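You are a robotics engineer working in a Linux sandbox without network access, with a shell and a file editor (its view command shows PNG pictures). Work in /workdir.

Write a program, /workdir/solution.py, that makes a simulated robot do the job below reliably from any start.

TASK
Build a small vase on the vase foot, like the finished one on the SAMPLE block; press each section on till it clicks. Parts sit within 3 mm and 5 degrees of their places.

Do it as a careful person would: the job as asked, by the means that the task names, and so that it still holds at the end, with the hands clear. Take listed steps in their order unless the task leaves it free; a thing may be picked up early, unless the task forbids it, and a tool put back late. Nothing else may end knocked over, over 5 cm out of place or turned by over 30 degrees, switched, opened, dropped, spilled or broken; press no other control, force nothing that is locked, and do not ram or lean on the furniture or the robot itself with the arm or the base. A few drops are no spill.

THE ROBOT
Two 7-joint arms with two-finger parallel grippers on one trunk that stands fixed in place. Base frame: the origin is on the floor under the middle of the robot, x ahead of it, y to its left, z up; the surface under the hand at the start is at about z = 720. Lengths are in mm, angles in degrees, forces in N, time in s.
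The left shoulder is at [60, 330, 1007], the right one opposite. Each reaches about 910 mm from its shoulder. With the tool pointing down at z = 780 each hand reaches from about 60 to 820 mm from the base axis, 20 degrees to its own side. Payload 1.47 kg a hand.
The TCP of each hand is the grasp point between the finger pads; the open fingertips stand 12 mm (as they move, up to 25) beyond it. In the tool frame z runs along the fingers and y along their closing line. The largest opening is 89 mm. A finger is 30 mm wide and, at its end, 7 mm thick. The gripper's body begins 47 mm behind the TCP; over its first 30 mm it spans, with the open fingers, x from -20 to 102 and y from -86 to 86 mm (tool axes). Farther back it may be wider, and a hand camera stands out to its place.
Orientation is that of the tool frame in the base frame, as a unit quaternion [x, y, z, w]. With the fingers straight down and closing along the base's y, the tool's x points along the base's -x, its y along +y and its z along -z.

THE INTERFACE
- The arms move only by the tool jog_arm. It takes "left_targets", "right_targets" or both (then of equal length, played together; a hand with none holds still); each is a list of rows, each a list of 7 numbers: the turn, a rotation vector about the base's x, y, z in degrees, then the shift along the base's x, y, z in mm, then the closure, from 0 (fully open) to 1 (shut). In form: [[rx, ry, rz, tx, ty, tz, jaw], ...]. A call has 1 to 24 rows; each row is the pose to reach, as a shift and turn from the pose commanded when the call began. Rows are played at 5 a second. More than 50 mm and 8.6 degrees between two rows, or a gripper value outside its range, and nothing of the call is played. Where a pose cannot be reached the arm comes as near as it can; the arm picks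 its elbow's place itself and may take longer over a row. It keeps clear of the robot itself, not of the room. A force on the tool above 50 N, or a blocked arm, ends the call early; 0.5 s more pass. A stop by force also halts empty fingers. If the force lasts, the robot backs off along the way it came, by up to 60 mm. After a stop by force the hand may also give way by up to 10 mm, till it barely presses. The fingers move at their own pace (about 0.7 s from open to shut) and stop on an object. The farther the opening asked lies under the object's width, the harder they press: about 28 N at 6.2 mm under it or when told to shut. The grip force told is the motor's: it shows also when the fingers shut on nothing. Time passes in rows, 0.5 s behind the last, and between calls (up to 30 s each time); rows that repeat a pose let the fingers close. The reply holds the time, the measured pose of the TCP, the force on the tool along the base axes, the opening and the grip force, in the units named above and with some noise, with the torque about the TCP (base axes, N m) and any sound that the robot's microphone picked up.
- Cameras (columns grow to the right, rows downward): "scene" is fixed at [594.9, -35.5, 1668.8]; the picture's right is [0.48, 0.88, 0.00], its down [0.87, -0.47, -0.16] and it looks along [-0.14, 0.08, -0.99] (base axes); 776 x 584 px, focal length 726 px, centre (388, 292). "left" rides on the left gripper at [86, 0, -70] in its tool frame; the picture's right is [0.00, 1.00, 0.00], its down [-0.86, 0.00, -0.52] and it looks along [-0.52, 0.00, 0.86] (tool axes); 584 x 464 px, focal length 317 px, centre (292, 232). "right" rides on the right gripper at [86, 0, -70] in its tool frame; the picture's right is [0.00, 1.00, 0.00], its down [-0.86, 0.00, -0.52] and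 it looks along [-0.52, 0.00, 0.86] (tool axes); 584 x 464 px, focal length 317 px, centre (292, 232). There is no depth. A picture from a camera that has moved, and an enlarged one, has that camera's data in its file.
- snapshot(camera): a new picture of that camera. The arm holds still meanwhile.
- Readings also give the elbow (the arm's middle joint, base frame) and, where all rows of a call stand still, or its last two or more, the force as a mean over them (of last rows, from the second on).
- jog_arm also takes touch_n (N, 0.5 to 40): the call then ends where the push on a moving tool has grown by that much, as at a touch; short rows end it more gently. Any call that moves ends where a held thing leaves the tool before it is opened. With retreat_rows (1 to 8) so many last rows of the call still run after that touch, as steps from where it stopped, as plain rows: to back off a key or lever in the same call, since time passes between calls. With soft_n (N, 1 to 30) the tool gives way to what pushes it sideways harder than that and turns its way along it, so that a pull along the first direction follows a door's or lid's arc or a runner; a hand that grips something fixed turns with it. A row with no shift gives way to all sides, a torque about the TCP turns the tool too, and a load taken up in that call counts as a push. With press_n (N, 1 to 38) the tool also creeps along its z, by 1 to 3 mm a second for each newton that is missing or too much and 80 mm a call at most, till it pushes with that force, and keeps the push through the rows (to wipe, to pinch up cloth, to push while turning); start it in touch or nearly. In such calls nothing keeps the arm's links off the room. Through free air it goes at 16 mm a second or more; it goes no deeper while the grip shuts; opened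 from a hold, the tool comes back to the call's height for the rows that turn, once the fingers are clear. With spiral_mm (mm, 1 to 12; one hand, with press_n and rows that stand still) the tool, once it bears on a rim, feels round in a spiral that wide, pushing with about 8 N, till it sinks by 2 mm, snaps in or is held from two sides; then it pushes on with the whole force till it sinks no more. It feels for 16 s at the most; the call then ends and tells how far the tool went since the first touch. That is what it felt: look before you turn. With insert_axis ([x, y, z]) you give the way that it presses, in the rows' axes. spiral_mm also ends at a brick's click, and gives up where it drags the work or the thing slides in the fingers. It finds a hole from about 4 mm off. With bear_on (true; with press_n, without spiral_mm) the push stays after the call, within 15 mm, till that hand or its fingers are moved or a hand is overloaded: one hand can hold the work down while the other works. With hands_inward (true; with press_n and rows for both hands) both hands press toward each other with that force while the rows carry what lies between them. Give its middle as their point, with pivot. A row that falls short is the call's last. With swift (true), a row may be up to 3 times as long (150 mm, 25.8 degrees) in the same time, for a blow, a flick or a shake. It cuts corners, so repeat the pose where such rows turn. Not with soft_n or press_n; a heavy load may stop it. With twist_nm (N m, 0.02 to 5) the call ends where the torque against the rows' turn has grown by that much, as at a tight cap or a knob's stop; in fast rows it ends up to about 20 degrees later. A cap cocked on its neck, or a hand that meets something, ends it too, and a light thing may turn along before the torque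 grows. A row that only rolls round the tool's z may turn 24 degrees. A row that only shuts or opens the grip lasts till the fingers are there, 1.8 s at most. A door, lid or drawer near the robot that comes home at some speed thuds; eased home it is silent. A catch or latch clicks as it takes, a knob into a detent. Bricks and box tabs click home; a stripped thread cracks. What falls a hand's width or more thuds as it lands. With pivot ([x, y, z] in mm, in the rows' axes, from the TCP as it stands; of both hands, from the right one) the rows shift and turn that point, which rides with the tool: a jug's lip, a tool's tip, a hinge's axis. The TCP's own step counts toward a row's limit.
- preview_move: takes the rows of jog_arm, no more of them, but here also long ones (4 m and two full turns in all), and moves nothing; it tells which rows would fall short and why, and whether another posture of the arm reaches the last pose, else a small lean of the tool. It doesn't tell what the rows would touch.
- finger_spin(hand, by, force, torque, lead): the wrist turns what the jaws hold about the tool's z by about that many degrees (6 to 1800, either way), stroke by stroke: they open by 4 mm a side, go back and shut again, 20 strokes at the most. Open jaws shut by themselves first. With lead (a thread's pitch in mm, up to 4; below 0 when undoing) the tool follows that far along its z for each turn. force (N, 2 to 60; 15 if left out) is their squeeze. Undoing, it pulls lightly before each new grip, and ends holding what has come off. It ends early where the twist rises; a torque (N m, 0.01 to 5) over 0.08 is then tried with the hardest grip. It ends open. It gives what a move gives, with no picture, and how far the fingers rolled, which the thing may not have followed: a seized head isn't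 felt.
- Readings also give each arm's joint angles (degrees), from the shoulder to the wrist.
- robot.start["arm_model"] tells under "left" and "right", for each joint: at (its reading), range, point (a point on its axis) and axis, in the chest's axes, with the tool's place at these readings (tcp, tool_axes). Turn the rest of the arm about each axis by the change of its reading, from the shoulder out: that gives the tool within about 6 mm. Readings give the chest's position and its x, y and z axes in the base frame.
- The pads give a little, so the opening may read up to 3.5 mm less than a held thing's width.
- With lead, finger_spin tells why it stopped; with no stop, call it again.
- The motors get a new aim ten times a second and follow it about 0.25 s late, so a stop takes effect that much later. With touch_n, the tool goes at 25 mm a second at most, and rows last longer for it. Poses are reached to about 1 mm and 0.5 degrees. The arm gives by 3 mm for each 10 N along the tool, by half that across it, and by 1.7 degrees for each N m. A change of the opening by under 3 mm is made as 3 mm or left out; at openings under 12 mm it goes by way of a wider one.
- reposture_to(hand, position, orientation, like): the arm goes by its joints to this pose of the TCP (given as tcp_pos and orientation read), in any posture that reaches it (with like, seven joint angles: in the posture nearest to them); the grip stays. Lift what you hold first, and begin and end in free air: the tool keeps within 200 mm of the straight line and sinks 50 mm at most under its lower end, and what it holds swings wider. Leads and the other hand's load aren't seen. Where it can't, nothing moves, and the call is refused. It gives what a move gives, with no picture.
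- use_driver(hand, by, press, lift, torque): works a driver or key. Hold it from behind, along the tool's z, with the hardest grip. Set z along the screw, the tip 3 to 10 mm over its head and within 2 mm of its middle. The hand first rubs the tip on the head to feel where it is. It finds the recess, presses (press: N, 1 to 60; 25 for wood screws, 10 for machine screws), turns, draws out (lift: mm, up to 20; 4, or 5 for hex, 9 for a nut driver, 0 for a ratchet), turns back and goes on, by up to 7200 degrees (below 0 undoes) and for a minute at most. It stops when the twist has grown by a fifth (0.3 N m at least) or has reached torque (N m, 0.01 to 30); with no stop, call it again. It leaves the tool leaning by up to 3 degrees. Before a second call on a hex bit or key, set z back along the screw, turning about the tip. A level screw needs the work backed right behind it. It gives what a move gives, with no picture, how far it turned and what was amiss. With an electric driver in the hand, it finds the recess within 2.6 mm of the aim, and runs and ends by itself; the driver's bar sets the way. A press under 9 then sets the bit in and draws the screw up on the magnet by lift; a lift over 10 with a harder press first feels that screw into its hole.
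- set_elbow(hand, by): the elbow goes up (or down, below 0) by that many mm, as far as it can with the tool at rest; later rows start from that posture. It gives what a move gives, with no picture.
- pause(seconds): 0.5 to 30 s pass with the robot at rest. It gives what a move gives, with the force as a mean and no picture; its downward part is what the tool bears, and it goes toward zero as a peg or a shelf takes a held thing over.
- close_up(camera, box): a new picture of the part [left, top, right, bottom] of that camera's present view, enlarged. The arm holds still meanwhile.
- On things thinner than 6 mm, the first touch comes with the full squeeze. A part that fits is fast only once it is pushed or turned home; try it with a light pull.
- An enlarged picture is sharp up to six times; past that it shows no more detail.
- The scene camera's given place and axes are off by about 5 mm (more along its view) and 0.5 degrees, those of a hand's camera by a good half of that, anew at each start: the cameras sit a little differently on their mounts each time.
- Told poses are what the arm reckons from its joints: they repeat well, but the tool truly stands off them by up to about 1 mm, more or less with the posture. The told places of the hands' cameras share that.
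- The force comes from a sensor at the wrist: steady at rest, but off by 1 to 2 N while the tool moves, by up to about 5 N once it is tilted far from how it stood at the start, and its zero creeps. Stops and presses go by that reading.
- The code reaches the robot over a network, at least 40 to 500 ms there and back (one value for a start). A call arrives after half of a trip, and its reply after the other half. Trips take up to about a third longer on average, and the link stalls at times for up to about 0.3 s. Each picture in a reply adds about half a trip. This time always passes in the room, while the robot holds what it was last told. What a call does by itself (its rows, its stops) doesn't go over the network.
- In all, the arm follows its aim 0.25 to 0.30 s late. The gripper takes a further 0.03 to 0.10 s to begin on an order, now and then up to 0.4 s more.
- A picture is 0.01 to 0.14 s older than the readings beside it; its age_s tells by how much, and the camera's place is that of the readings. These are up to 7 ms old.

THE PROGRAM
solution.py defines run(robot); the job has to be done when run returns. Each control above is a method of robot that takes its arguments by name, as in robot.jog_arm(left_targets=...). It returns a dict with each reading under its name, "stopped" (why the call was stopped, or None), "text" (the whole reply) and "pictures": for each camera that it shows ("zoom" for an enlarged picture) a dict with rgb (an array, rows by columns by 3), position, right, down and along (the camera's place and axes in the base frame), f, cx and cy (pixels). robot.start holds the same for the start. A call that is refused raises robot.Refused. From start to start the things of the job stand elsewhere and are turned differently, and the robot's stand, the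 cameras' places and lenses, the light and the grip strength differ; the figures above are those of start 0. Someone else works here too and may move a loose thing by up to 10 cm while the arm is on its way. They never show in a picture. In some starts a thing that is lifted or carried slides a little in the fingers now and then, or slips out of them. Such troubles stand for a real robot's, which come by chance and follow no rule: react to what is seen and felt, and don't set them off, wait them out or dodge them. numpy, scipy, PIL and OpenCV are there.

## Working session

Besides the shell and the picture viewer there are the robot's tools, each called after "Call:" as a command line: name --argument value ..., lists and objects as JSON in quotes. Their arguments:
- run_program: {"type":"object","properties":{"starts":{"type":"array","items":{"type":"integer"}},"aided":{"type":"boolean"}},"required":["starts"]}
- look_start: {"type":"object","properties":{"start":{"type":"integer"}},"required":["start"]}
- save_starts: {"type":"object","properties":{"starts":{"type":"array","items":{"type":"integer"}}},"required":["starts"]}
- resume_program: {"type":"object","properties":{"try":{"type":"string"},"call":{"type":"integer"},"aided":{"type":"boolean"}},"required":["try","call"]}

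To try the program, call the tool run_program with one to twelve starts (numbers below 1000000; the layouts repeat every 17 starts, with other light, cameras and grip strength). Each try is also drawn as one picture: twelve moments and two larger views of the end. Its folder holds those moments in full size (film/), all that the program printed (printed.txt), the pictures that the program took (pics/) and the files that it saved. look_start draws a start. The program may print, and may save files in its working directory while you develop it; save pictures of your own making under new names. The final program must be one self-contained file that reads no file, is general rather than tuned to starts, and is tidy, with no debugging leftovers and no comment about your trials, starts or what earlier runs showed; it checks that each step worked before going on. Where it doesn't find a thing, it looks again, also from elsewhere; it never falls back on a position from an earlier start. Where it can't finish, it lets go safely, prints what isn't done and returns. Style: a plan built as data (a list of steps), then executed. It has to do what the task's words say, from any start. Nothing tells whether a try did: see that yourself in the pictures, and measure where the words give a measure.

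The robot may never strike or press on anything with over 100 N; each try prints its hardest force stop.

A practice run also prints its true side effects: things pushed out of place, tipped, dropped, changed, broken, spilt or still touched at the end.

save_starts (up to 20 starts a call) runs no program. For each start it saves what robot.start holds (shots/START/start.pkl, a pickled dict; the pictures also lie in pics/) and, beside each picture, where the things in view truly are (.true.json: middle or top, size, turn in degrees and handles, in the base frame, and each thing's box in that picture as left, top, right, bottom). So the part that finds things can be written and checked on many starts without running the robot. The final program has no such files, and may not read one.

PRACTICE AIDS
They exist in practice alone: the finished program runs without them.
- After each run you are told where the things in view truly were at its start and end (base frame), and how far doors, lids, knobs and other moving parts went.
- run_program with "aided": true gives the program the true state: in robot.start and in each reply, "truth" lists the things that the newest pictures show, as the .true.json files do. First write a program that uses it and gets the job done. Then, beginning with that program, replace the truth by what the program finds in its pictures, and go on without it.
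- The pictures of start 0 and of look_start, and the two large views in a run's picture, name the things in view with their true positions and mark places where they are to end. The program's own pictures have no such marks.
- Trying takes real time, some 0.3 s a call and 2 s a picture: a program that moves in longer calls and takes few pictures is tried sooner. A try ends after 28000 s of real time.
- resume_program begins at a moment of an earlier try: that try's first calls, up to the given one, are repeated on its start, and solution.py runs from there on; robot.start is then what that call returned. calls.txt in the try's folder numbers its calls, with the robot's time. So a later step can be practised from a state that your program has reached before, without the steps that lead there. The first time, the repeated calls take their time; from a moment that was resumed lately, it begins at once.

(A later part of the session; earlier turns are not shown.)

```bash
cd /workdir && cat src/30_vision.py
```

```text
# ---------------------------------------------------------------------------
# Finding parts in pictures by their edges
# ---------------------------------------------------------------------------

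class View:
    """A picture, the camera's place (`eye`) and axes, and a point at the distance that matters."""

    def __init__(self, picture, eye, axes, focus):
        self.rgb = np.asarray(picture["rgb"], np.float32)
        self.f, self.centre = picture["f"], np.array([picture["cx"], picture["cy"]]) - 0.5
        self.size = np.array(self.rgb.shape[1::-1])
        self.eye, self.axes = eye, axes
        self.scale = self.f / ((focus - eye) @ axes[:, 2])
        self.screens, self.accounted_for = [], []
        self.fields = {}

    def without(self, parts):
        """The view with the edges of these parts taken out."""
        view = copy(self)
        view.accounted_for, view.fields = parts, {}
        return view

    def remounted(self, mount):
        """The view with its camera shifted and turned by `mount`, in the camera's own axes."""
        view = copy(self)
        view.eye = self.eye + self.axes @ mount[:3]
        view.axes = self.axes @ Rotation.from_rotvec(mount[3:], degrees=True).as_matrix()
        return view

    def project(self, points):
        seen = (points - self.eye) @ self.axes
        return self.centre + self.f * seen[..., :2] / seen[..., 2:]

    def cast(self, pixels, through, normal=UP):
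        """Where the rays of pixels meet a plane."""
        rays = (pixels - self.centre) / self.f @ self.axes[:, :2].T + self.axes[:, 2]
        return self.eye + rays * ((through - self.eye) @ normal / (rays @ normal))[..., None]

    def levelled(self, part, height):
        """The part, moved along the line of sight until its middle is at that height."""
        return part.moved(self.cast(self.project(part.middle), height * UP) - part.middle)

    def shrunk(self, shrink):
        return cv2.resize(self.rgb, None, fx=shrink, fy=shrink, interpolation=cv2.INTER_AREA)

    def edge_field(self, shrink):
        """Per pixel of the shrunk picture: how clear an edge is there, as a vector at twice its normal's angle."""
        if shrink not in self.fields:
            red, green, blue = cv2.split(np.log(self.shrunk(shrink) + 0.5 * self.rgb.mean()))
            image = cv2.GaussianBlur(cv2.merge([(red + green + blue) / 3, red + green - 2 * blue]), (0, 0), 1.1)
            gx, gy = cv2.Sobel(image, -1, 1, 0) / 8, cv2.Sobel(image, -1, 0, 1) / 8
            doubled = np.stack([(gx * gx - gy * gy).sum(2), 2 * (gx * gy).sum(2)], 2)
            doubled /= cv2.dilate((gx * gx + gy * gy).sum(2), np.ones((5, 5), np.uint8))[..., None] + 0.02 ** 2
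            doubled -= 0.7 * cv2.GaussianBlur(doubled, (0, 0), 4.0)
            for part in self.accounted_for:
                points, normals, _ = self.edges_of(part, 0.5)
                known = np.zeros_like(doubled)
                columns, rows = ((self.project(points) + 0.5) * shrink).astype(int).T
                known[rows, columns] = doubled_angle(normals)
                known = unit(cv2.blur(known, (5, 5)))
                doubled -= known * np.maximum(np.sum(known * doubled, 2, keepdims=True), 0)
            self.fields[shrink] = doubled
        return self.fields[shrink]

    @cached_property
    def tints(self):
        """How much redder and how much yellower than the table around it each pixel is."""
        red, green, blue = cv2.split(np.log(cv2.GaussianBlur(self.rgb, (0, 0), 1.0) + 12))
        tints = []
        for tint in (red - green, green - blue):
            coarse = cv2.resize(tint, None, fx=0.2 / self.scale, fy=0.2 / self.scale, interpolation=cv2.INTER_AREA)
            table = ndimage.median_filter(coarse, footprint=np.tile([[1, 0], [0, 0]], (20, 20)), mode="reflect")
            tints.append(tint - cv2.resize(table, tuple(self.size.tolist())))
        return tints

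    @cached_property
    def brass(self):
        red, yellow = self.tints
        return (yellow > 0.16) & (red < 0.45 * yellow + 0.01)

    @cached_property
    def wood(self):
        red, yellow = self.tints
        return (red > 0.13) & (red > 0.6 * yellow)

    @cached_property
    def brass_field(self):
        """1 on brass, 0 off it, and in between on glare next to it."""
        glare = (self.rgb[..., :2].min(2) > 235) & (ndimage.maximum_filter(self.brass, round(16 * self.scale)) > 0)
        return np.maximum(self.brass, 0.7 * glare).astype(np.float32)

    def edges_of(self, part, spacing=0.8):
        """The part's edges that show in this view: (points, normals in the picture, weights)."""
        frame = part.frame
        points, tangents, weights = part.shape.edges((self.eye - part.base) @ frame, spacing)
        points, tangents = part.base + points @ frame.T, tangents @ frame.T
        along = self.project(points + 0.01 * tangents) - self.project(points)
        weights = weights * np.minimum(np.linalg.norm(along, axis=1) / (0.01 * self.scale), 1)
        seen = (np.abs(self.project(points) - self.size / 2) < self.size / 2 - 3).all(1)
        for screen in self.screens:
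            seen[seen] = ~screen.hides(points[seen], self.eye)
        return points[seen], (unit(along) @ [[0, -1], [1, 0]])[seen], weights[seen]

    def edge_strength(self, pixels, normals, shrink):
        at = (pixels[..., ::-1] + 0.5) * shrink - 0.5
        field_, doubled = self.edge_field(shrink), doubled_angle(normals)
        return sum(ndimage.map_coordinates(field_[..., k], np.moveaxis(at, -1, 0), order=1) * doubled[..., k]
                   for k in range(2))

    def shrink_to(self, pixels_per_mm):
        return min(1.0, pixels_per_mm / self.scale)


def doubled_angle(normals):
    x, y = normals[..., 0], normals[..., 1]
    return np.stack([x * x - y * y, 2 * x * y], -1)


def covered(view, part, to_canvas=np.asarray, size=None):
    """The mask of a part's outline in a view, or on a canvas of that size."""
    rings = np.round(to_canvas(view.project(part.skin()))).astype(np.int32).reshape(len(part.shape.outer), -1, 2)
    mask = np.zeros((view.size if size is None else size)[::-1], np.uint8)
    for pair in zip(rings, rings[1:]):
        cv2.fillConvexPoly(mask, cv2.convexHull(np.concatenate(pair)), 1)
    return mask


def silhouette(view, part, to_canvas, size, rim):
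    """Weights that sum brass on a part's outside against brass in a band of width `rim` around it."""
    inside = covered(view, part, to_canvas, size)
    distance = cv2.distanceTransform(1 - inside, cv2.DIST_L2, 3)
    around = (distance > 1) & (distance <= rim)
    if part.shape.outer_rows[-1, 2] != FLUTED:
        cv2.fillConvexPoly(inside, np.round(to_canvas(view.project(part.skin()[-24:]))).astype(np.int32), 0)
    return inside / max(inside.sum(), 1) - around / max(around.sum(), 1)


def match(view, part, reach, alone=True, normal=UP, pixels_per_mm=2.5):
    """Slides a part over the picture, in a plane and by up to `reach`: (score, the part where it fits best).

    Edges count, and for a part that is `alone` also its patch of brass.
    """
    shrink = view.shrink_to(pixels_per_mm)
    points, normals, weights = view.edges_of(part, 2.5 / pixels_per_mm)
    if weights.sum() < 10:
        return 0.0, part
    rim, room = (int(length * view.scale * shrink) + 1 for length in (3.0, reach))
    outline = (view.project(part.skin()) + 0.5) * shrink - 0.5
    corner = np.floor(outline.min(0)) - rim
    size = (np.ceil(outline.max(0)) + rim + 1 - corner).astype(int)

    def to_canvas(pixels):
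        return (pixels + 0.5) * shrink - 0.5 - corner

    def scores(image, pattern):
        window = cv2.warpAffine(image, np.hstack([np.eye(2), (room - corner)[:, None]]),
                                tuple((size + 2 * room).tolist()), flags=cv2.INTER_NEAREST)
        return cv2.matchTemplate(window, pattern.astype(np.float32), cv2.TM_CCORR)

    pattern = np.zeros((*size[::-1], 2))
    cells = np.round(to_canvas(view.project(points))).astype(int)
    np.add.at(pattern, (cells[:, 1], cells[:, 0]), doubled_angle(normals) * weights[:, None] / weights.sum())
    score = scores(view.edge_field(shrink), pattern)
    if alone:
        brass = cv2.resize(view.brass_field, None, fx=shrink, fy=shrink, interpolation=cv2.INTER_AREA)
        score += 0.4 * scores(brass, silhouette(view, part, to_canvas, size, rim))
    _, score, _, best = cv2.minMaxLoc(score)
    anchor = np.average(points, 0, weights)
    return score, part.moved(view.cast(view.project(anchor) + (np.array(best) - room) / shrink, anchor, normal) - anchor)


def snap_edges(view, part, reach):
    """Pairs a part's edge points with the picture's edges nearby: (points, normals, pixels, weights in 1/mm)."""
    points, normals, weights = view.edges_of(part)
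    pixels, shrink = view.project(points), view.shrink_to(min(3.0 / reach, 7.0))
    offsets = np.linspace(-1, 1, 21) * max(reach * view.scale, 1.5)
    strength = view.edge_strength(pixels[:, None] + normals[:, None] * offsets[:, None], normals[:, None], shrink)
    best = (strength * (1 - 0.3 * np.linspace(-1, 1, 21) ** 2)).argmax(1)
    peak = strength[np.arange(len(best)), best]
    around = np.maximum(strength - 0.7 * peak[:, None], 0) * (np.abs(np.arange(21) - best[:, None]) < 5)
    offset = around @ offsets / (around.sum(1) + 1e-9)
    weights = np.sqrt(weights * np.clip(peak - 0.1, 0, 1) * (best > 0) * (best < 20)) / view.scale
    return points, normals, pixels + normals * offset[:, None], weights


def clarity(view, part):
    """How well the picture bears out a part's edges, from 0 to about 0.7."""
    points, normals, weights = view.edges_of(part)
    pixels = view.project(points)[:, None] + normals[:, None] * np.array([-0.6, 0, 0.6])[:, None]
    strength = view.edge_strength(pixels, normals[:, None], view.shrink_to(5.0)).max(1)
    return strength @ weights / (weights.sum() + 5)


def credit(view, part):
    """The clarity of a part that has been sought anywhere; it counts less where the outline holds little brass."""
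    inside = covered(view, part)
    return clarity(view, part) * min(np.sum(view.brass_field * inside) / (0.35 * inside.sum() + 1), 1)


def refine(views, parts, slack, reaches=(1.0, 0.6, 0.4), frame=np.eye(3), start=None):
    """Fits one part to the edges in all views, given where it roughly shows in each.

    `slack` tells how far `start`, or else the first of these, is likely off: three shifts and three turns, along the
    columns of `frame`.  It is moved by three times that at the most.
    """
    start, change = start or parts[0], np.zeros(6)

    def placed(change):
        return start.moved(frame @ (change * slack)[:3], frame @ (change * slack)[3:])

    def misses(change):
        fitted, rows = placed(change), [0.3 * change]
        for view, part, (points, normals, pixels, weights) in zip(views, parts, pairs):
            points = points - part.middle
            points = fitted.middle + points + np.cross(np.cross(part.axis, fitted.axis), points)
            rows.append(np.sum((view.project(points) - pixels) * normals, 1) * weights)
        return np.concatenate(rows)

    for reach in reaches:
        pairs = [snap_edges(view, part, reach) for view, part in zip(views, parts)]
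        change = least_squares(misses, change, bounds=(-3, 3), loss="soft_l1", f_scale=0.1, max_nfev=10).x
        parts = [placed(change)] * len(views)
    return parts[0]


def best_of(fits):
    """Of (score, part) pairs, the one that scores highest."""
    return max(fits, key=lambda fit: fit[0], default=(0.0, None))


def free_fit(view, shape, place, reach, known):
    """(clarity, part) for a shape within `reach` of a place, in whatever attitude fits best.

    The edges of the `known` parts do not count for its clarity.
    """
    coarse, rest_of_view, starts = 32 / np.hypot(shape.radius, shape.height / 2), view.without(known), []
    guesses = [resting(shape, place, (elevation, place[2] - TABLE_Z), direction) for elevation in range(-90, 91, 15)
               for direction in np.linspace(0, 360, max(round(24 * np.cos(np.radians(elevation))), 1), endpoint=False)]
    for searched, count in ((rest_of_view, 8), (view, 14)):
        for _, part in sorted((match(searched, guess, reach, True, UP, coarse) for guess in guesses), key=lambda fit: -fit[0]):
            if len(starts) < count and all(angle_between(part.axis, other.axis) > 20 or apart(part.middle, other.middle) > 6
                                           for other in starts):
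                starts.append(part)

    def polished(part):
        for step, fineness in ((6.0, 1.5 * coarse), (2.5, 2.5)):
            turned = [part.moved(0, part.frame @ [a, b, 0] * step) for a in (-1, 0, 1) for b in (-1, 0, 1)]
            part = best_of(match(view, guess, 4, False, UP, fineness) for guess in turned)[1]
        part = refine([view], [part], np.array([2, 2, 3, 4, 4, 4.0]))
        return credit(rest_of_view, part), part

    return best_of(map(polished, starts))


def fit_mount(views, parts, height):
    """From views of one upright part at that height, each fitted alone: (the camera's error on its mount, the part)."""
    pairs = [snap_edges(view, part, 0.4) for view, part in zip(views, parts)]
    start = np.array([0, 0, 0, 0, 0, 0, *np.median([part.base for part in parts], 0)[:2], height])

    def misses(guess):
        return np.concatenate([
            np.sum((view.remounted(guess[:6]).project(points - part.base + guess[6:]) - pixels) * normals, 1)
            * weights * np.sqrt(25 / len(weights))
            for view, part, (points, normals, pixels, weights) in zip(views, parts, pairs)]
            + [(guess - start) / [2.5, 2.5, 5, 0.22, 0.22, 0.25, 20, 20, 0.25]])

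    best = least_squares(misses, start).x
    return best[:6], Part(parts[0].shape, best[6:])


class Camera:
    """A camera that stands fixed."""

    def __init__(self, robot, name):
        self.robot, self.name = robot, name
        self.lens = robot.start["pictures"][name]

    def view_of(self, picture, focus):
        return View(picture, np.array(picture["position"], float), camera_axes(picture), focus)

    def foreseen(self, focus):
        """What the whole picture covers now, without taking one."""
        return self.view_of(self.lens, focus)

    def overview(self):
        picture = self.robot.snapshot(camera=self.name)["pictures"][self.name]
        return self.view_of(picture, self.foreseen(UP).cast(np.array([picture["cx"], picture["cy"]]), TABLE_Z * UP))

    def close_up(self, focus, span):
        """An enlarged picture, about `span` mm high around a point."""
        whole = self.foreseen(focus)
        half = whole.size * np.clip(span * whole.scale / whole.size[1], 1 / 6, 1) / 2
        middle = np.clip(whole.project(focus), half, whole.size - half)
        box = np.round([*(middle - half), *(middle + half)]).astype(int).tolist()
        return self.view_of(self.robot.close_up(camera=self.name, box=box)["pictures"]["zoom"], focus)


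def camera_axes(picture):
    return np.array([picture["right"], picture["down"], picture["along"]], float).T
```

```bash
cd /workdir && cat src/35_survey.py src/50_arm.py
```

```text
# ---------------------------------------------------------------------------
# What stands where on the bench
# ---------------------------------------------------------------------------

BLOCK_TOP = TABLE_Z + 28.0
MARGIN = 3.0
SURE, LIKELY, UNCHANGED = 1.0, 0.8, 0.55    # scores of fits
CLEAR_ENOUGH, PLAIN_TO_SEE = 0.25, 0.4      # clarities of fits


class Patch:
    """A patch of brass in an overview, with its close-up and the shapes tried on it."""

    def __init__(self, place, span, area):
        self.place, self.span, self.area = place, span, area
        self.view = None
        self.tried = {}

    def look(self, camera, screens):
        self.view = camera.close_up(self.place, max(1.3 * self.span, 120))
        self.view.screens += screens
        return self

    def reach(self, shape):
        return max(self.span / 2 - shape.radius, 0) + 12

    def fit(self, shape, rest):
        """(score, part) for a shape that rests here in that way."""
        if (shape, rest) not in self.tried:
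            middle = self.view.cast(self.view.project(self.place), (TABLE_Z + rest[1]) * UP)
            directions = [0.0] if abs(rest[0]) > 89 else np.arange(0.0, 360, 10)
            self.tried[shape, rest] = best_fit(self.view, [resting(shape, middle, rest, turn) for turn in directions],
                                               self.reach(shape))
        return self.tried[shape, rest]

    def offset(self, part):
        """How far from this patch's middle a part shows."""
        return np.linalg.norm(self.view.project(part.middle) - self.view.project(self.place)) / self.view.scale

    def free_fit(self, shape, known):
        """(clarity, part) for a shape that shows here in any attitude, beside the `known` parts."""
        known = [other for other in known if self.offset(other) < self.span / 2 + 130]
        return free_fit(self.view, shape, self.place, self.reach(shape) + 12, known)

    def supported(self, part, known):
        """Where on its line of sight a part can lie, the highest first: on the `known` parts, or on the table."""
        lift = part.middle[2] - part.skin()[:, 2].min()
        for crown in sorted((other.column(0, SPIGOT_LENGTH + 1) for other in known), key=lambda crown: -crown[3]):
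            perched = self.view.levelled(part, crown[3] + lift)
            if apart(perched.middle, crown) < crown[2]:
                yield perched
        part = self.view.levelled(part, TABLE_Z + lift)
        rest = min(part.shape.rests, key=lambda rest: abs(90 - part.lean - rest[0]))
        yield resting(part.shape, part.middle, rest, azimuth(part.axis)) if is_resting(part) else part


def best_fit(view, guesses, reach):
    """(score, part) for the guess that fits best, once it is slid over the table by up to `reach`."""
    score, part = best_of(match(view, guess, reach) for guess in guesses)
    sharp = refine([view], [part], np.array([3, 3, 15, 0, 0, 10.0]))
    return score + clarity(view, sharp), view.levelled(sharp, part.middle[2])


def brass_patches(view, without=()):
    """The patches of brass on the table's near part, leaving out the outlines of the parts `without`."""
    mask = (view.brass_field > 0).astype(np.uint8)
    for part in without:
        mask[cv2.dilate(covered(view, part), disc(3 * view.scale)) > 0] = 0
    closed = cv2.morphologyEx(mask, cv2.MORPH_CLOSE, disc(5 * view.scale))
    patches = []
    for outline in cv2.findContours(closed, cv2.RETR_EXTERNAL, cv2.CHAIN_APPROX_NONE)[0]:
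        middle, radius = cv2.minEnclosingCircle(outline)
        place = view.cast(np.array(middle), (TABLE_Z + 15) * UP)
        scale = view.f / ((place - view.eye) @ view.axes[:, 2])
        patch = Patch(place, 2 * radius / scale, cv2.contourArea(cv2.convexHull(outline)) / scale ** 2)
        reach = min(apart(place, shoulder_of(side)) for side in SIDES)
        if 70 < patch.area < 14000 and patch.span < 260 and reach < 920 and place[0] > 100:
            patches.append(patch)
    return patches


def find_sample(view):
    """The finished vase on its block, or None: the best fit among the big patches that border on wood."""
    shape, found = vase(len(SECTIONS)), [(0.3, None)]
    for patch in brass_patches(view):
        if patch.area > 1800:
            middle = view.cast(view.project(patch.place), (BLOCK_TOP + 100) * UP)
            score, part = match(view, match(view, Part(shape, middle - 100 * UP), 70)[1], 20)
            around = np.round(view.project(part.base + 38 * heading(np.arange(0.0, 360, 10)))).astype(int)
            columns, rows = np.clip(around, 0, view.size - 1).T
            if view.wood[rows, columns].mean() > 0.12:
                found.append((score, part))
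    return best_of(found)[1]


def find_clutter(view):
    """Places of low things that are not of brass: what is wooden, or far darker or brighter than the table."""
    grey = np.log(cv2.GaussianBlur(view.rgb.mean(2), (0, 0), 1.0) + 8)
    window = np.ones((round(45 * view.scale),) * 2, np.uint8)
    odd = np.maximum(*(cv2.morphologyEx(grey, hat, window) for hat in (cv2.MORPH_BLACKHAT, cv2.MORPH_TOPHAT)))
    near_brass = cv2.dilate(view.brass_field, disc(24 * view.scale)) > 0
    mask = view.wood & (grey > grey.mean() - 1) | (odd > 0.65) & ~near_brass
    rows, columns = np.nonzero(cv2.morphologyEx(mask.astype(np.uint8), cv2.MORPH_OPEN, disc(1)))
    return view.cast(np.stack([columns, rows], 1), (CLUTTER_TOP - 8) * UP)


def distance_map(points):
    """Per cell of the table: how far it lies outside the area that the points cover, below 0 within it."""
    taken = np.zeros(MAP_CELLS, np.uint8)
    taken[map_cells(points)] = 1
    taken = cv2.morphologyEx(taken, cv2.MORPH_CLOSE, disc(2))
    return (ndimage.distance_transform_edt(1 - taken) - ndimage.distance_transform_edt(taken)) * MAP_CELL


class Bench:
    """What is known of the table: the loose sections, the vase so far, the sample and the clutter."""

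    def __init__(self, robot):
        self.scene = Camera(robot, "scene")
        self.built = 1
        self.loose, self.stack, self.sample = {}, None, None
        self.first_clutter, self.clutter = None, None
        self.places = []    # where sections have stood
        self.errors = []    # (place, the scene camera's error there)
        self.doubts = []    # parts that were not as they had seemed
        self.snags = []     # hand poses that have been tried in vain

    def scene_error(self, points):
        """What to add to points from the scene camera, going by what the hand cameras found nearby."""
        if not self.errors:
            return np.zeros(3)
        places, errors = np.array(self.errors).transpose(1, 0, 2)
        weights = 1 / (apart(points[..., None, :], places) ** 2 + 60.0 ** 2)
        return weights @ errors / weights.sum(-1, keepdims=True)

    def note(self, part):
        """Takes in a hand camera's measure of a loose section or of the vase."""
        old = self.loose.get(part.shape) or self.stack
        error = (part.middle - old.middle) * [1, 1, 0]
        if np.linalg.norm(error) < (8 if self.errors else 25) and is_resting(old):
            self.errors.append((old.middle, self.scene_error(old.middle) + error))
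        if part.shape in self.loose:
            self.loose[part.shape] = part
        else:
            self.stack = self.stack.moved(error)

    def doubt(self, part):
        self.doubts.append(part)
        self.loose.pop(part.shape, None)

    def doubted(self, shape):
        return [part for part in self.doubts if part.shape is shape]

    def set_built(self, count):
        self.built, self.stack = count, Part(vase(count), self.stack.base)

    def corrected(self, part, sign=1):
        """A part from the scene camera where it truly is, or with sign -1 the other way round."""
        return part and part.moved(sign * self.scene_error(part.middle))

    def survey(self, wanted):
        """Takes in all that the scene camera shows; what it does not show is taken to be where it was.

        Gives the shapes that were not seen, of the vase and the section `wanted`.
        """
        view = self.scene.overview()
        sample = find_sample(view) or self.corrected(self.sample, -1)
        expected = self.corrected(self.stack, -1)
        stack = expected and still_there(self.scene, expected, sample)
        tall = [part for part in (sample, stack) if part]
        patches = [patch.look(self.scene, tall) for patch in brass_patches(view, tall)]
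        found = recognise(patches, SECTIONS[self.built:] + [vase(self.built)] * (not stack), self.doubts,
                          [self.corrected(part, -1) for part in self.loose.values()])
        stack = found.pop(vase(self.built), stack)
        if wanted and (wanted not in found or not is_upright(found[wanted]) or self.doubted(wanted)):
            if wanted not in found and expected:
                patches.append(Patch((stack or expected).top + UP * 10, 30, 0).look(self.scene, []))
            candidate = found.pop(wanted, None)
            found[wanted] = self.search(wanted, candidate, patches, [*found.values(), sample, stack or expected], CLEAR_ENOUGH)
        self.sample, self.stack = self.corrected(sample), self.corrected(stack) or self.stack
        self.loose.update({shape: self.corrected(part) for shape, part in found.items() if part})
        self.places += [part.middle for part in self.loose.values()
                        if all(apart(part.middle, place) > 20 for place in self.places)]
        clutter = find_clutter(view)
        self.first_clutter = clutter if self.first_clutter is None else self.first_clutter
        clutter = np.vstack([self.first_clutter, clutter])
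        self.clutter = distance_map(clutter + self.scene_error(clutter))
        return [vase(self.built)] * (not stack) + [shape for shape, part in found.items() if not part]

    def search(self, shape, candidate, patches, known, least):
        """A section in any attitude, or None; `candidate` is what was found among its rests, if anything.

        A find counts less where the section was sought in vain before, and far from where it went missing.
        """
        known, fits = [part for part in known if part], [(least, None)]

        def weigh(patch, sure, part):
            part = min(patch.supported(part, known), key=lambda part: times_doubted(part, self.doubts))
            strayed = min((apart(part.middle, lost.middle) for lost in self.doubted(shape)), default=0)
            fits.append((sure - 0.05 * times_doubted(part, self.doubts) - max(strayed - 150, 0) / 3000, part))

        if candidate:
            patch = min(patches, key=lambda patch: patch.offset(candidate))
            sharp = refine([patch.view], [candidate], np.array([3, 3, 15, 0, 0, 10.0]))
            weigh(patch, credit(patch.view.without(known), sharp) + 0.08, candidate)
            patches = [patch] if fits[-1][0] > PLAIN_TO_SEE and not times_doubted(fits[-1][1], self.doubts) else patches
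        for patch in patches:
            weigh(patch, *patch.free_fit(shape, known))
        log("   search", shape.name, [(round(sure, 2), part.middle.round(), round(part.lean)) for sure, part in fits[1:] if sure > 0.2])
        return best_of(fits)[1]

    def look_for_sample(self, camera):
        self.sample = find_sample(camera.overview())
        return bool(self.sample)

    def look_for(self, shape, camera):
        """Searches a hand camera's picture for a section or the vase; tells whether it shows."""
        view = camera.overview()
        known = [part for part in (*self.loose.values(), self.sample, self.stack) if part and part.shape is not shape]
        patches = [patch.look(camera, known) for patch in brass_patches(view, known)]
        part = recognise(patches, [shape], self.doubts, [], known).get(shape)
        if shape in SECTIONS:
            part = self.search(shape, part, patches, known, PLAIN_TO_SEE)
            self.loose.update({shape: part} if part else {})
        else:
            self.stack = part or self.stack
        return bool(part)

    def sunk_in_vase(self, part):
        """Whether a loose section seems to stick in the vase, whose own top has then been taken for it."""
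        return part.shape in self.loose and apart(part.middle, self.stack.base) < 8 and part.column()[3] < self.stack.top[2] + 14

    def neighbours(self, part):
        """The other loose sections that come close to a part."""
        return [other for shape, other in self.loose.items() if shape is not part.shape
                and apart(other.middle, part.middle) < other.column()[2] + part.column()[2] + 15]

    def obstacles(self, *without, margin=None):
        """Everything on the table but the loose sections `without`; it counts as wider until a hand has measured."""
        margin = margin or (MARGIN if self.errors else 5 * MARGIN)
        columns = [part.column(margin) for shape, part in self.loose.items() if shape not in without]
        for whole in (self.stack, self.sample):
            if whole:
                columns += [[*whole.base[:2], shape.radius + margin, whole.base[2] + level + shape.height]
                            for shape, level in zip(SECTIONS, LEVELS) if level < whole.shape.seat]
        return Obstacles(np.array(columns).reshape(-1, 4), self.clutter, np.array(self.places), self.snags)

    def free_spots(self, obstacles, side, near):
        """A few roomy spots in easy reach of a hand; they lie between places where parts stood, so on the table."""
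        places = np.array([*self.places, self.stack.base])
        spots = (0.45 * (places[:, None] + places) + 0.1 * places.mean(0)).reshape(-1, 3) * [1, 1, 0] + TABLE_Z * UP
        merit = np.minimum(obstacles.room(spots, 50), 70) - apart(spots, near) / 15
        merit -= np.abs(apart(spots, shoulder_of(side)) - 480) / 8
        chosen = []
        for spot in spots[np.argsort(-merit)]:
            if len(chosen) < 3 and all(apart(spot, other) > 40 for other in chosen):
                chosen.append(spot)
        return chosen


def still_there(camera, part, screen):
    """An upright part as the camera shows it now, if that is about where it was; else None."""
    view = camera.close_up(part.middle, 100 + part.shape.height / 3)
    view.screens += [screen] if screen else []
    score, found = best_fit(view, [part], 10)
    log("   stack", score)
    return found if score > UNCHANGED else None


def alike(part, other, distance):
    return part.shape is other.shape and apart(part.middle, other.middle) < distance and part.axis @ other.axis > 0.9


def times_doubted(part, doubts):
    return sum(alike(part, other, 15) for other in doubts) if part else 0


def recognise(patches, shapes, doubts, expected, known=()):
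    """Shares out the shapes among the patches: the sure upright ones first, then those left in any of their rests.

    A part that is where it was `expected` may be half hidden, and none can be where a `known` one is.
    """
    found = {}

    def merit(fit):
        return fit[0] - 0.15 * times_doubted(fit[1], doubts) + 0.15 * (fit[1].shape.height > 100)

    def share_out(fits, least, least_if_expected):
        for fit in sorted(fits, key=merit, reverse=True):
            part = fit[1]
            free = all(apart(part.middle, other.middle) > 0.75 * (part.shape.radius + other.shape.radius)
                       for other in (*found.values(), *known))
            needed = least_if_expected if any(alike(part, other, 4) for other in expected) else least
            if merit(fit) > needed and free and part.shape not in found:
                found[part.shape] = part
                log("   found", part.shape.name, fit[0], part.lean)

    def explained(patch):
        return any(patch.offset(part) + patch.span / 2 < max(part.shape.radius, part.shape.height / 2) + 14
                   for part in found.values())

    unsure = {part.shape for part in doubts}
    share_out([patch.fit(shape, shape.rests[0]) for patch in patches for shape in shapes if shape not in unsure], SURE, SURE)
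    share_out([patch.fit(shape, rest) for patch in patches if not explained(patch)
               for shape in shapes if shape not in found
               for rest in (shape.rests if shape in SECTIONS else shape.rests[:1])], LIKELY, UNCHANGED)
    return found


# ---------------------------------------------------------------------------
# One arm with its hand and camera
# ---------------------------------------------------------------------------

@dataclass
class Fingers:
    """The two fingers, as something that hides things from the hand's camera."""
    position: np.ndarray
    axes: np.ndarray
    opening: float

    def hides(self, points, eye):
        toward = unit(eye - points)
        first = np.maximum(np.sum((self.position - points) * toward, 1, keepdims=True) - 45, 0.5)
        rays = (points + toward * first)[:, None] + toward[:, None] * np.arange(110.0)[:, None]
        x, y, z = np.moveaxis((rays - self.position) @ self.axes, -1, 0)
        back, aside = finger_tip(self.opening) - z, np.abs(y) - self.opening / 2
        thickness = np.interp(back, [0, 33, 60], [8.5, 20, 56])
        return ((np.abs(x) < PAD_HALF_WIDTH + 1) & (back > -1) & (aside > -0.6) & (aside < thickness)).any(1)


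class HandCamera(Camera):
    """A hand's camera; its place is reckoned from the hand's, with the error of its mount once that is measured."""

    def __init__(self, arm):
        super().__init__(arm.robot, arm.side)
        self.arm = arm
        self.place = (np.array(self.lens["position"]) - arm.position) @ arm.axes
        self.axes = arm.axes.T @ camera_axes(self.lens)
        self.mount, self.calibrated = np.zeros(6), False

    def view_from(self, picture, position, axes, focus):
        view = View(picture, position + axes @ self.place, axes @ self.axes, focus).remounted(self.mount)
        view.screens.append(Fingers(position, axes, self.arm.opening))
        if self.arm.held:
            view.screens.append(self.arm.held.carried_to(position, axes))
        return view

    def view_of(self, picture, focus):
        return self.view_from(picture, self.arm.position, camera_axes(picture) @ self.axes.T, focus)

    def foreseen(self, focus):
        return self.view_from(self.lens, self.arm.position, self.arm.axes, focus)


class Arm:
    def __init__(self, robot, side):
        self.robot, self.side = robot, side
        self.reply = robot.start
        self.asked_opening = MAX_OPENING
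        self.aim = self.position  # where the hand was told to be; the joints' steps scatter it about that
        self.yaw = 0.0
        self.held = None          # the part between the fingers, in the tool frame
        self.grip_width = None    # the opening at which it was gripped
        self.taken_at = None      # the pose at which it left the table
        self.free_force = None    # the force read just before it touched the vase
        self.low = False          # whether the fingers may be down among things
        self.clicks = self.pops = 0    # joints heard to close and to spring open
        self.setbacks = 0         # how often it has run into trouble with the present section
        self.parked = False
        self.camera = HandCamera(self)

    def reading(self, name):
        return np.array(self.reply[f"{self.side}_{name}"], float)

    @property
    def position(self):
        return self.reading("tcp_pos")

    @property
    def axes(self):
        return Rotation.from_quat(self.reading("orientation")).as_matrix()

    @property
    def opening(self):
        return float(self.reading("gripper_width"))

    @property
    def force(self):
        return self.reading("wrist_force")

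    @property
    def pose(self):
        axes = self.axes
        yaw = self.yaw + wrap(azimuth(axes[:, 1]) + 90 - self.yaw)
        return np.array([*self.position, yaw, np.degrees(np.arctan2(axes[2, 0], -axes[2, 2]))])

    @property
    def load(self):
        """The held part, in the base frame."""
        return self.held.carried_to(self.position, self.axes)

    @property
    def spheres(self):
        """What must stay clear of things: the hand and what it holds."""
        return np.vstack([hand_spheres(self.opening), *([load_spheres(self.held)] if self.held else [])])

    @property
    def grips(self):
        """Whether the fingers still have what they took."""
        return bool(self.held) and abs(self.opening - self.grip_width) < 3

    def take(self, reply, aim):
        self.reply = reply
        miss = self.position - aim
        self.aim = aim + 0.35 * miss if np.linalg.norm(miss) < 1.5 and not reply["stopped"] else self.position
        self.yaw = self.pose[3]
        self.clicks += str(reply.get("heard")).count("snap")
        self.pops += str(reply.get("heard")).count("pop")

    def jog(self, rows, **options):
        """Plays rows of (turn, shift); tells whether they ran to their end."""
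        jaw = float(np.clip(1 - self.asked_opening / MAX_OPENING, 0, 1))
        targets = [[*map(float, row), jaw] for row in rows]
        self.parked = False
        self.take(self.robot.jog_arm(**{f"{self.side}_targets": targets}, **options), self.aim + targets[-1][3:6])
        return not self.reply["stopped"] and "out of reach" not in self.reply["text"]

    def move(self, waypoints, step=40.0, **options):
        """Goes through the waypoints in straight lines; tells whether it got there."""
        corners = [self.pose, *np.reshape(waypoints, (-1, 5))]
        poses = np.concatenate([between(a, b, step, 7.0) for a, b in zip(corners, corners[1:])] + [corners[-1][None]])
        for first in range(0, len(poses), 22):
            part = poses[first:first + 22]
            turns = Rotation.from_matrix(tool_axes(part) @ self.axes.T).as_rotvec(degrees=True)
            if not self.jog(np.hstack([turns, part[:, :3] - self.aim]), **options):
                return False
        return True

    def nudge(self, shift, step=20.0, **options):
        """Shifts the hand's aim without turning it, which also works while it bears on something."""
        count = int(np.clip(np.ceil(np.linalg.norm(shift) / step), 1, 22))
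        return self.jog([[0, 0, 0, *(np.array(shift) * min(k / count, 1))] for k in range(1, count + 3)], **options)

    def set_opening(self, opening):
        self.asked_opening = min(opening, MAX_OPENING)
        self.jog([[0] * 6] * 3)

    def reposture(self, pose):
        """Goes by the joints to a pose high above the table, elbow up and wrist unwound; tells whether it could."""
        outward = azimuth(pose[:3] - shoulder_of(self.side)) * -SIDES[self.side]
        for _ in range(3):
            with suppress(self.robot.Refused):
                reply = self.robot.reposture_to(
                    hand=self.side, position=pose[:3].tolist(), like=[float(outward), -20, 0, 118, 0, 85, 0],
                    orientation=Rotation.from_matrix(tool_axes(pose)).as_quat().tolist())
                self.yaw = pose[3]
                self.take(reply, pose[:3])
                return True
        return False
```

```bash
cd /workdir && cat src/60_grips.py
```

```text
# ---------------------------------------------------------------------------
# Grips, and the choice among them
# ---------------------------------------------------------------------------

SPIGOT, STEM, GIRTH, ENDS = "spigot", "stem", "girth", "ends"
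SPARE_OPENING, SHUT_OPENING = 11.0, 3.0
SHOVE_LENGTH, SHOVE_COST = 36.0, 20.0


def direction_of(part):
    """The azimuth that the top of a lying part points to; 0 for one that stands on either end."""
    return 0.0 if abs(part.axis[2]) > 0.98 else azimuth(part.axis)


def mounting_style(shape):
    return GIRTH if shape is MOUTH else SPIGOT


def grip_styles(part):
    """The styles of grip that suit a part as it lies."""
    if part.lean > 140:
        return [STEM if part.shape is MOUTH else GIRTH]
    by_spigot = part.shape is not MOUTH and (part.lean < 3 or 60 < part.lean < 108)
    return [GIRTH] + [SPIGOT] * by_spigot + [ENDS] * (abs(part.lean - 90) < 13)


def grip_width(shape, style):
    return {SPIGOT: 2 * shape.spigot, STEM: 2 * shape.outer[1, 0], GIRTH: 2 * shape.radius, ENDS: shape.height}[style]


def grip_poses(part, style, yaws, tilts):
    """The hand's poses for a style of grip."""
    poses = np.column_stack([np.zeros((len(yaws), 3)), yaws, tilts])
    axes, shape = tool_axes(poses), part.shape
    tip = finger_tip(grip_width(shape, style))
    if style == SPIGOT:
        up = part.axis @ axes
        slant = np.degrees(np.arctan2(up[:, 0], -up[:, 2]))
        inset = np.interp(slant, [5, 10, 20, 30, 45, 80], [PAD_HALF_WIDTH, 9, 5, 3, 0, -9])
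        overhang = np.sqrt(shape.outer[-4, 0] ** 2 - shape.spigot ** 2) * np.tan(np.radians(max(slant[0] - 90, 0)))
        point = part.at(shape.seat + (0.6 if is_upright(part) else 0.9 + overhang))
        in_tool = [-PAD_HALF_WIDTH, 0, tip] + inset[:, None] * np.cross(up, [0, 1, 0])
    else:
        widest = shape.outer[shape.outer[:, 0].argmax(), 1]
        point = part.at({STEM: 2.5, GIRTH: widest, ENDS: shape.height / 2}[style])
        floor = point[2] - 6.5 if style == STEM else part.skin()[:, 2].min() + 1.8
        room = max(point[2] - floor, 6.5)
        point[2] = floor + room
        sine, cosine = np.abs(np.sin(np.radians(tilts))) + 1e-6, np.cos(np.radians(tilts))
        aside = np.clip((8 * cosine + PAD_HALF_WIDTH * sine - room) / sine, 0, 11)
        depth = np.minimum((room - (PAD_HALF_WIDTH - aside) * sine) / cosine, 15)
        in_tool = np.column_stack([-np.sign(tilts) * aside, 0 * depth, tip - depth])
    return shifted(poses, point - np.einsum("nij,nj->ni", axes, in_tool))


def holding_tilt(held):
    """The lean of the fingers at which a held part stands upright."""
    return np.degrees(np.arctan2(held.axis[0], -held.axis[2]))


def holding_poses(held, place, yaws):
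    """The hand's poses that hold a part upright with its base at a place."""
    poses = np.column_stack([np.zeros((len(yaws), 3)), yaws, np.full(len(yaws), holding_tilt(held))])
    return shifted(poses, place - tool_axes(poses) @ held.base)


def load_spheres(held):
    """Rows of (x, y, z, radius) that enclose a held part."""
    skin = held.skin().reshape(len(held.shape.outer), -1, 3)[[0, -4, -1]].reshape(-1, 3)
    return np.column_stack([skin[::2], np.ones(len(skin[::2]))])


def release_opening(held, width):
    """How far to open when setting a part down: unless it is held by its top, it must be free to tip over."""
    return max(width, 2 * held.shape.radius * (held.shape is MOUTH)) + SPARE_OPENING


def yaws_about(side, place):
    return azimuth(place - shoulder_of(side)) + np.arange(-165.0, 181, 15)


def cheapest(options):
    """Of (cost, choice) pairs, the one that costs least."""
    return min(options, key=lambda option: option[0], default=(np.inf, None))


@dataclass
class Grip:
    """A way to take a part as it was seen."""
    side: str
    style: str
    part: Part
    pose: np.ndarray
    skew: float    # by how much the closing fingers turn a lying part

    @property
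    def width(self):
        return grip_width(self.part.shape, self.style)

    @property
    def span(self):
        """The opening at which the fingers meet the part."""
        across = (self.part.skin() - self.pose[:3]) @ tool_axes(self.pose)[:, 1]
        return self.width if self.style in (SPIGOT, STEM) else 2 * np.abs(across).max()

    @property
    def opening(self):
        return min(self.span + SPARE_OPENING, MAX_OPENING)

    @property
    def held(self):
        return self.part.moved(0, UP * self.skew).seen_from(self.pose[:3], tool_axes(self.pose))

    def pose_for(self, part):
        """The pose for the same grip on the part as it is seen now."""
        yaw = self.pose[3] + wrap(direction_of(part) - direction_of(self.part))
        return grip_poses(part, self.style, np.array([yaw]), self.pose[4:])[0]


def possible_grips(side, part, style, obstacles, skews=(0,)):
    """The grips of a style that this hand can reach, the best one for each lean of the fingers: (cost, grip)."""
    outward = azimuth(part.middle - shoulder_of(side))
    tilts = [-30, -12, 0, 12, 24, 36, 48, 56]
    if abs(part.axis[2]) > 0.98:
        fans = {0: yaws_about(side, part.middle)}
        tilts = [0, 12, 20, 28, 36, 44] + [-30, -12, 56] * (style != SPIGOT)
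    elif style == SPIGOT:
        fans = {0: outward + wrap(direction_of(part) + np.zeros(1) - outward)}
        tilts = {max(90 - part.lean - more, 0) for more in (0, 20, 40)}
    else:
        turns = np.array([-90, 90] if style == ENDS else [0, 180])
        fans = {skew: outward + wrap(direction_of(part) + turns + skew - outward) for skew in skews}

    def best_of(tilt, skew, yaws):
        poses = grip_poses(part, style, yaws, np.full(len(yaws), float(tilt)))
        spheres = hand_spheres(Grip(side, style, part, poses[0], skew).opening)
        costs = obstacles.cost_with_lift(side, poses, spheres, TRAVEL_HEIGHT)
        costs += abs(tilt) / 15 + abs(skew) / 8 + np.abs(yaws - outward) / 200 + obstacles.snagged(poses)
        return costs.min(), Grip(side, style, part, poses[costs.argmin()], skew)

    best = [cheapest(best_of(tilt, *fan) for fan in fans.items()) for tilt in tilts]
    return [option for option in best if np.isfinite(option[0])]


def release_leans(held, width):
    """For each rest that a load can be set down in, other than upside down: (cost, the hand's pose over the origin)."""
    shape, spheres, best = held.shape, hand_spheres(release_opening(held, width)), {}
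    skin = held.skin()
    for tilt in np.arange(-36.0, 57, 2):
        up = tool_axes(np.array([0, 0, 0, 0, tilt]))[2]
        height, elevation = -(skin @ up).min(), 90 - angle_between(held.axis, up)
        rest = shape.settles_to(elevation)
        unsure = any(abs(shape.settles_to(min(elevation + error, 90))[0] - rest[0]) > 45 for error in (-6, 6))
        cost = abs(tilt) / 15 + abs(elevation - rest[0]) / 6 + 5 * unsure
        if rest[0] > -89 and cost < best.get(rest, [np.inf])[0] and (height + spheres[:, :3] @ up - spheres[:, 3]).min() > -2:
            best[rest] = cost, np.array([0, 0, TABLE_Z + height, 0, tilt])
    return best


def possible_releases(side, held, width, spots, obstacles):
    """The ways for a hand to set its load down at one of the spots: (cost, pose, the part at rest)."""
    spheres = np.vstack([hand_spheres(release_opening(held, width)), load_spheres(held)])
    for rest, (cost, pose) in release_leans(held, width).items():
        for spot in spots:
            yaws = yaws_about(side, spot)
            poses = pose + np.outer(yaws, [0, 0, 0, 1, 0])
            poses[:, :2] = (spot - tool_axes(poses) @ held.middle)[:, :2]
            costs = cost + obstacles.cost_with_lift(side, poses, spheres, TRAVEL_HEIGHT) + np.abs(yaws - yaws.mean()) / 200
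            for k in np.nonzero(np.isfinite(costs))[0]:
                yield costs[k], poses[k], resting(held.shape, spot, rest, azimuth(tool_axes(poses[k]) @ held.axis))


def best_yaw(side, held, width, place, obstacles):
    """(cost, yaw) for the hand that lowers a held part to a place."""
    yaws = yaws_about(side, place)
    costs = obstacles.cost_with_lift(side, holding_poses(held, place, yaws), hand_spheres(width + 8), 35)
    costs += np.abs(yaws - azimuth(place - shoulder_of(side))) / 200
    return costs.min(), yaws[costs.argmin()]


@dataclass
class Shove:
    """A level stroke of the shut fingers, low over the table."""
    side: str
    start: np.ndarray
    end: np.ndarray


def possible_shoves(side, part, obstacles):
    """The strokes that push a part into the open, the best one for each direction: (cost, shove)."""
    yaws, tilts = (grid.ravel() for grid in np.meshgrid(yaws_about(side, part.middle), [0.0, 20, 40, 56]))
    poses = np.column_stack([-heading(yaws) * np.interp(tilts, [0, 56], [PAD_HALF_WIDTH, 4])[:, None], yaws, tilts])
    axes, spheres = tool_axes(poses), hand_spheres(SHUT_OPENING)
    poses = shifted(poses, [*part.middle[:2], TABLE_Z + 3] - axes @ [-PAD_HALF_WIDTH, 0, finger_tip(SHUT_OPENING)])
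    centres = poses[:, None, :3] + np.einsum("nij,kj->nki", axes, spheres[:, :3])
    radius, top = part.column(4.0)[2:]
    low = (centres[..., 2] - spheres[:, 3] < top).any(0)
    offsets = (part.skin()[::2] - centres[:, low, None]).astype(np.float32)
    excess = np.sum(offsets ** 2, 3) - spheres[low, 3:] ** 2
    for way in heading(np.arange(0.0, 360, 15)):
        track = part.middle + way * np.linspace(0, SHOVE_LENGTH, 7)[:, None]
        room = obstacles.room(track)
        if room.min() < min(room[0] - 2, radius):
            continue
        ahead = offsets @ way
        run_up = np.where(ahead ** 2 > excess, np.sqrt(np.abs(ahead ** 2 - excess)) - ahead, 0).max((1, 2))
        stroke = [shifted(poses, way * (length - run_up)[:, None]) for length in np.linspace(-6, SHOVE_LENGTH, 3)]
        costs = np.max([obstacles.cost_with_lift(side, stage, spheres, TRAVEL_HEIGHT) for stage in stroke], 0)
        costs += tilts / 30 + 3 * np.abs(axes[..., 0] @ way) + run_up / 15 + 2 * obstacles.snagged(stroke[0])
        cost = costs.min() + max(radius + 40 - room[-1], 0) / 4 + 10 * obstacles.off_table[map_cells(track[-1])]
        yield SHOVE_COST + cost, Shove(side, stroke[0][costs.argmin()], stroke[-1][costs.argmin()])


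class Handling:
    """Weighs the ways to handle one section, with the bench as it is now."""

    def __init__(self, bench, handicaps, obstacles):
        self.bench, self.handicaps, self.obstacles = bench, handicaps, obstacles
        self.onward_costs = {}

    def grips(self, part, styles, skews=(0,)):
        grips = [(cost + self.handicaps[side], grip) for side in SIDES for style in styles
                 for cost, grip in possible_grips(side, part, style, self.obstacles, skews)]
        return sorted(grips, key=lambda option: option[0])

    def best_mount(self, part):
        """(cost, grip) for the best grip with which one hand can take a part and set it on the vase."""
        best, place = (np.inf, None), self.bench.stack.at(self.bench.stack.shape.seat)
        for cost, grip in self.grips(part, {mounting_style(part.shape)} & {*grip_styles(part)}):
            if cost < best[0] and abs(grip.held.axis[1]) < 0.05 and holding_tilt(grip.held) > -15:
                cost += best_yaw(grip.side, grip.held, grip.width, place, self.obstacles)[0]
                best = cheapest([best, (cost, grip)])
        return best

    def onward_cost(self, part):
        """What it will cost to mount a part that has been set down: at once, or after standing it up."""
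        key = tuple(np.round([*part.middle, *part.axis * 10]))
        if key not in self.onward_costs:
            costs = [self.best_mount(part)[0], 40 + part.lean / 10]
            if costs[0] > 18 and not is_upright(part):
                costs += [cost + 10 + release_leans(grip.held, grip.width).get(part.shape.rests[0], [np.inf])[0]
                          for cost, grip in self.grips(part, [GIRTH]) if abs(grip.pose[4]) >= 30]
            self.onward_costs[key] = min(costs)
        return self.onward_costs[key]

    def best_release(self, side, held, width, near, bound=np.inf):
        """(cost, pose) for setting a load down so that it is easiest to mount afterwards."""
        best, spots = (bound, None), self.bench.free_spots(self.obstacles, side, near)
        releases = sorted(possible_releases(side, held, width, spots, self.obstacles), key=lambda release: release[0])
        for cost, pose, part in releases[:60]:
            if cost < best[0]:
                best = cheapest([best, (cost + self.onward_cost(part), pose)])
        return best

    def best_move(self, part, bound=np.inf):
        """(cost, grip or shove) for the best way to put a part where, or how, it is easier to mount."""
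        best = bound, None
        for cost, grip in self.grips(part, grip_styles(part), (0, -15, 15, -30, 30)):
            if cost + 1 < best[0]:
                more, pose = self.best_release(grip.side, grip.held, grip.width, part.middle, best[0] - cost)
                best = best if pose is None else (cost + more, grip)
        if best[0] > SHOVE_COST + 5 and self.obstacles.room(part.middle, 50) < part.column(25)[2]:
            best = cheapest([best, *(shove for side in SIDES for shove in possible_shoves(side, part, self.obstacles))])
        return best


def best_press(bench, handicaps):
    """How two fingers can best bear on the vase's top: (side, opening, the top as seen from the tool, yaw).

    They bear most steadily when flat, with their ends or their sides.
    """
    head, options = head_of(bench.stack).shape, []
    opening = 2 * (head.outer[-1, 0] - 4.5)
    for side in SIDES:
        for tilt in (0, 12, 30, 50, 75, 90):
            contact = np.array([-PAD_HALF_WIDTH * (tilt > 0), 0, finger_tip(opening) - 17 * (tilt == 90)])
            top = Part(head, contact, tool_axes(np.array([0, 0, 0, 0, tilt]))[2])
            cost, yaw = best_yaw(side, top, opening, bench.stack.top + UP * 12, bench.obstacles())
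            options.append((cost + 8 * (tilt % 90 > 0) + tilt / 90 + handicaps[side], (side, opening, top, yaw)))
    cost, press = cheapest(options)
    if not np.isfinite(cost):
        raise Trouble("no hand reaches the top of the vase")
    return press
```

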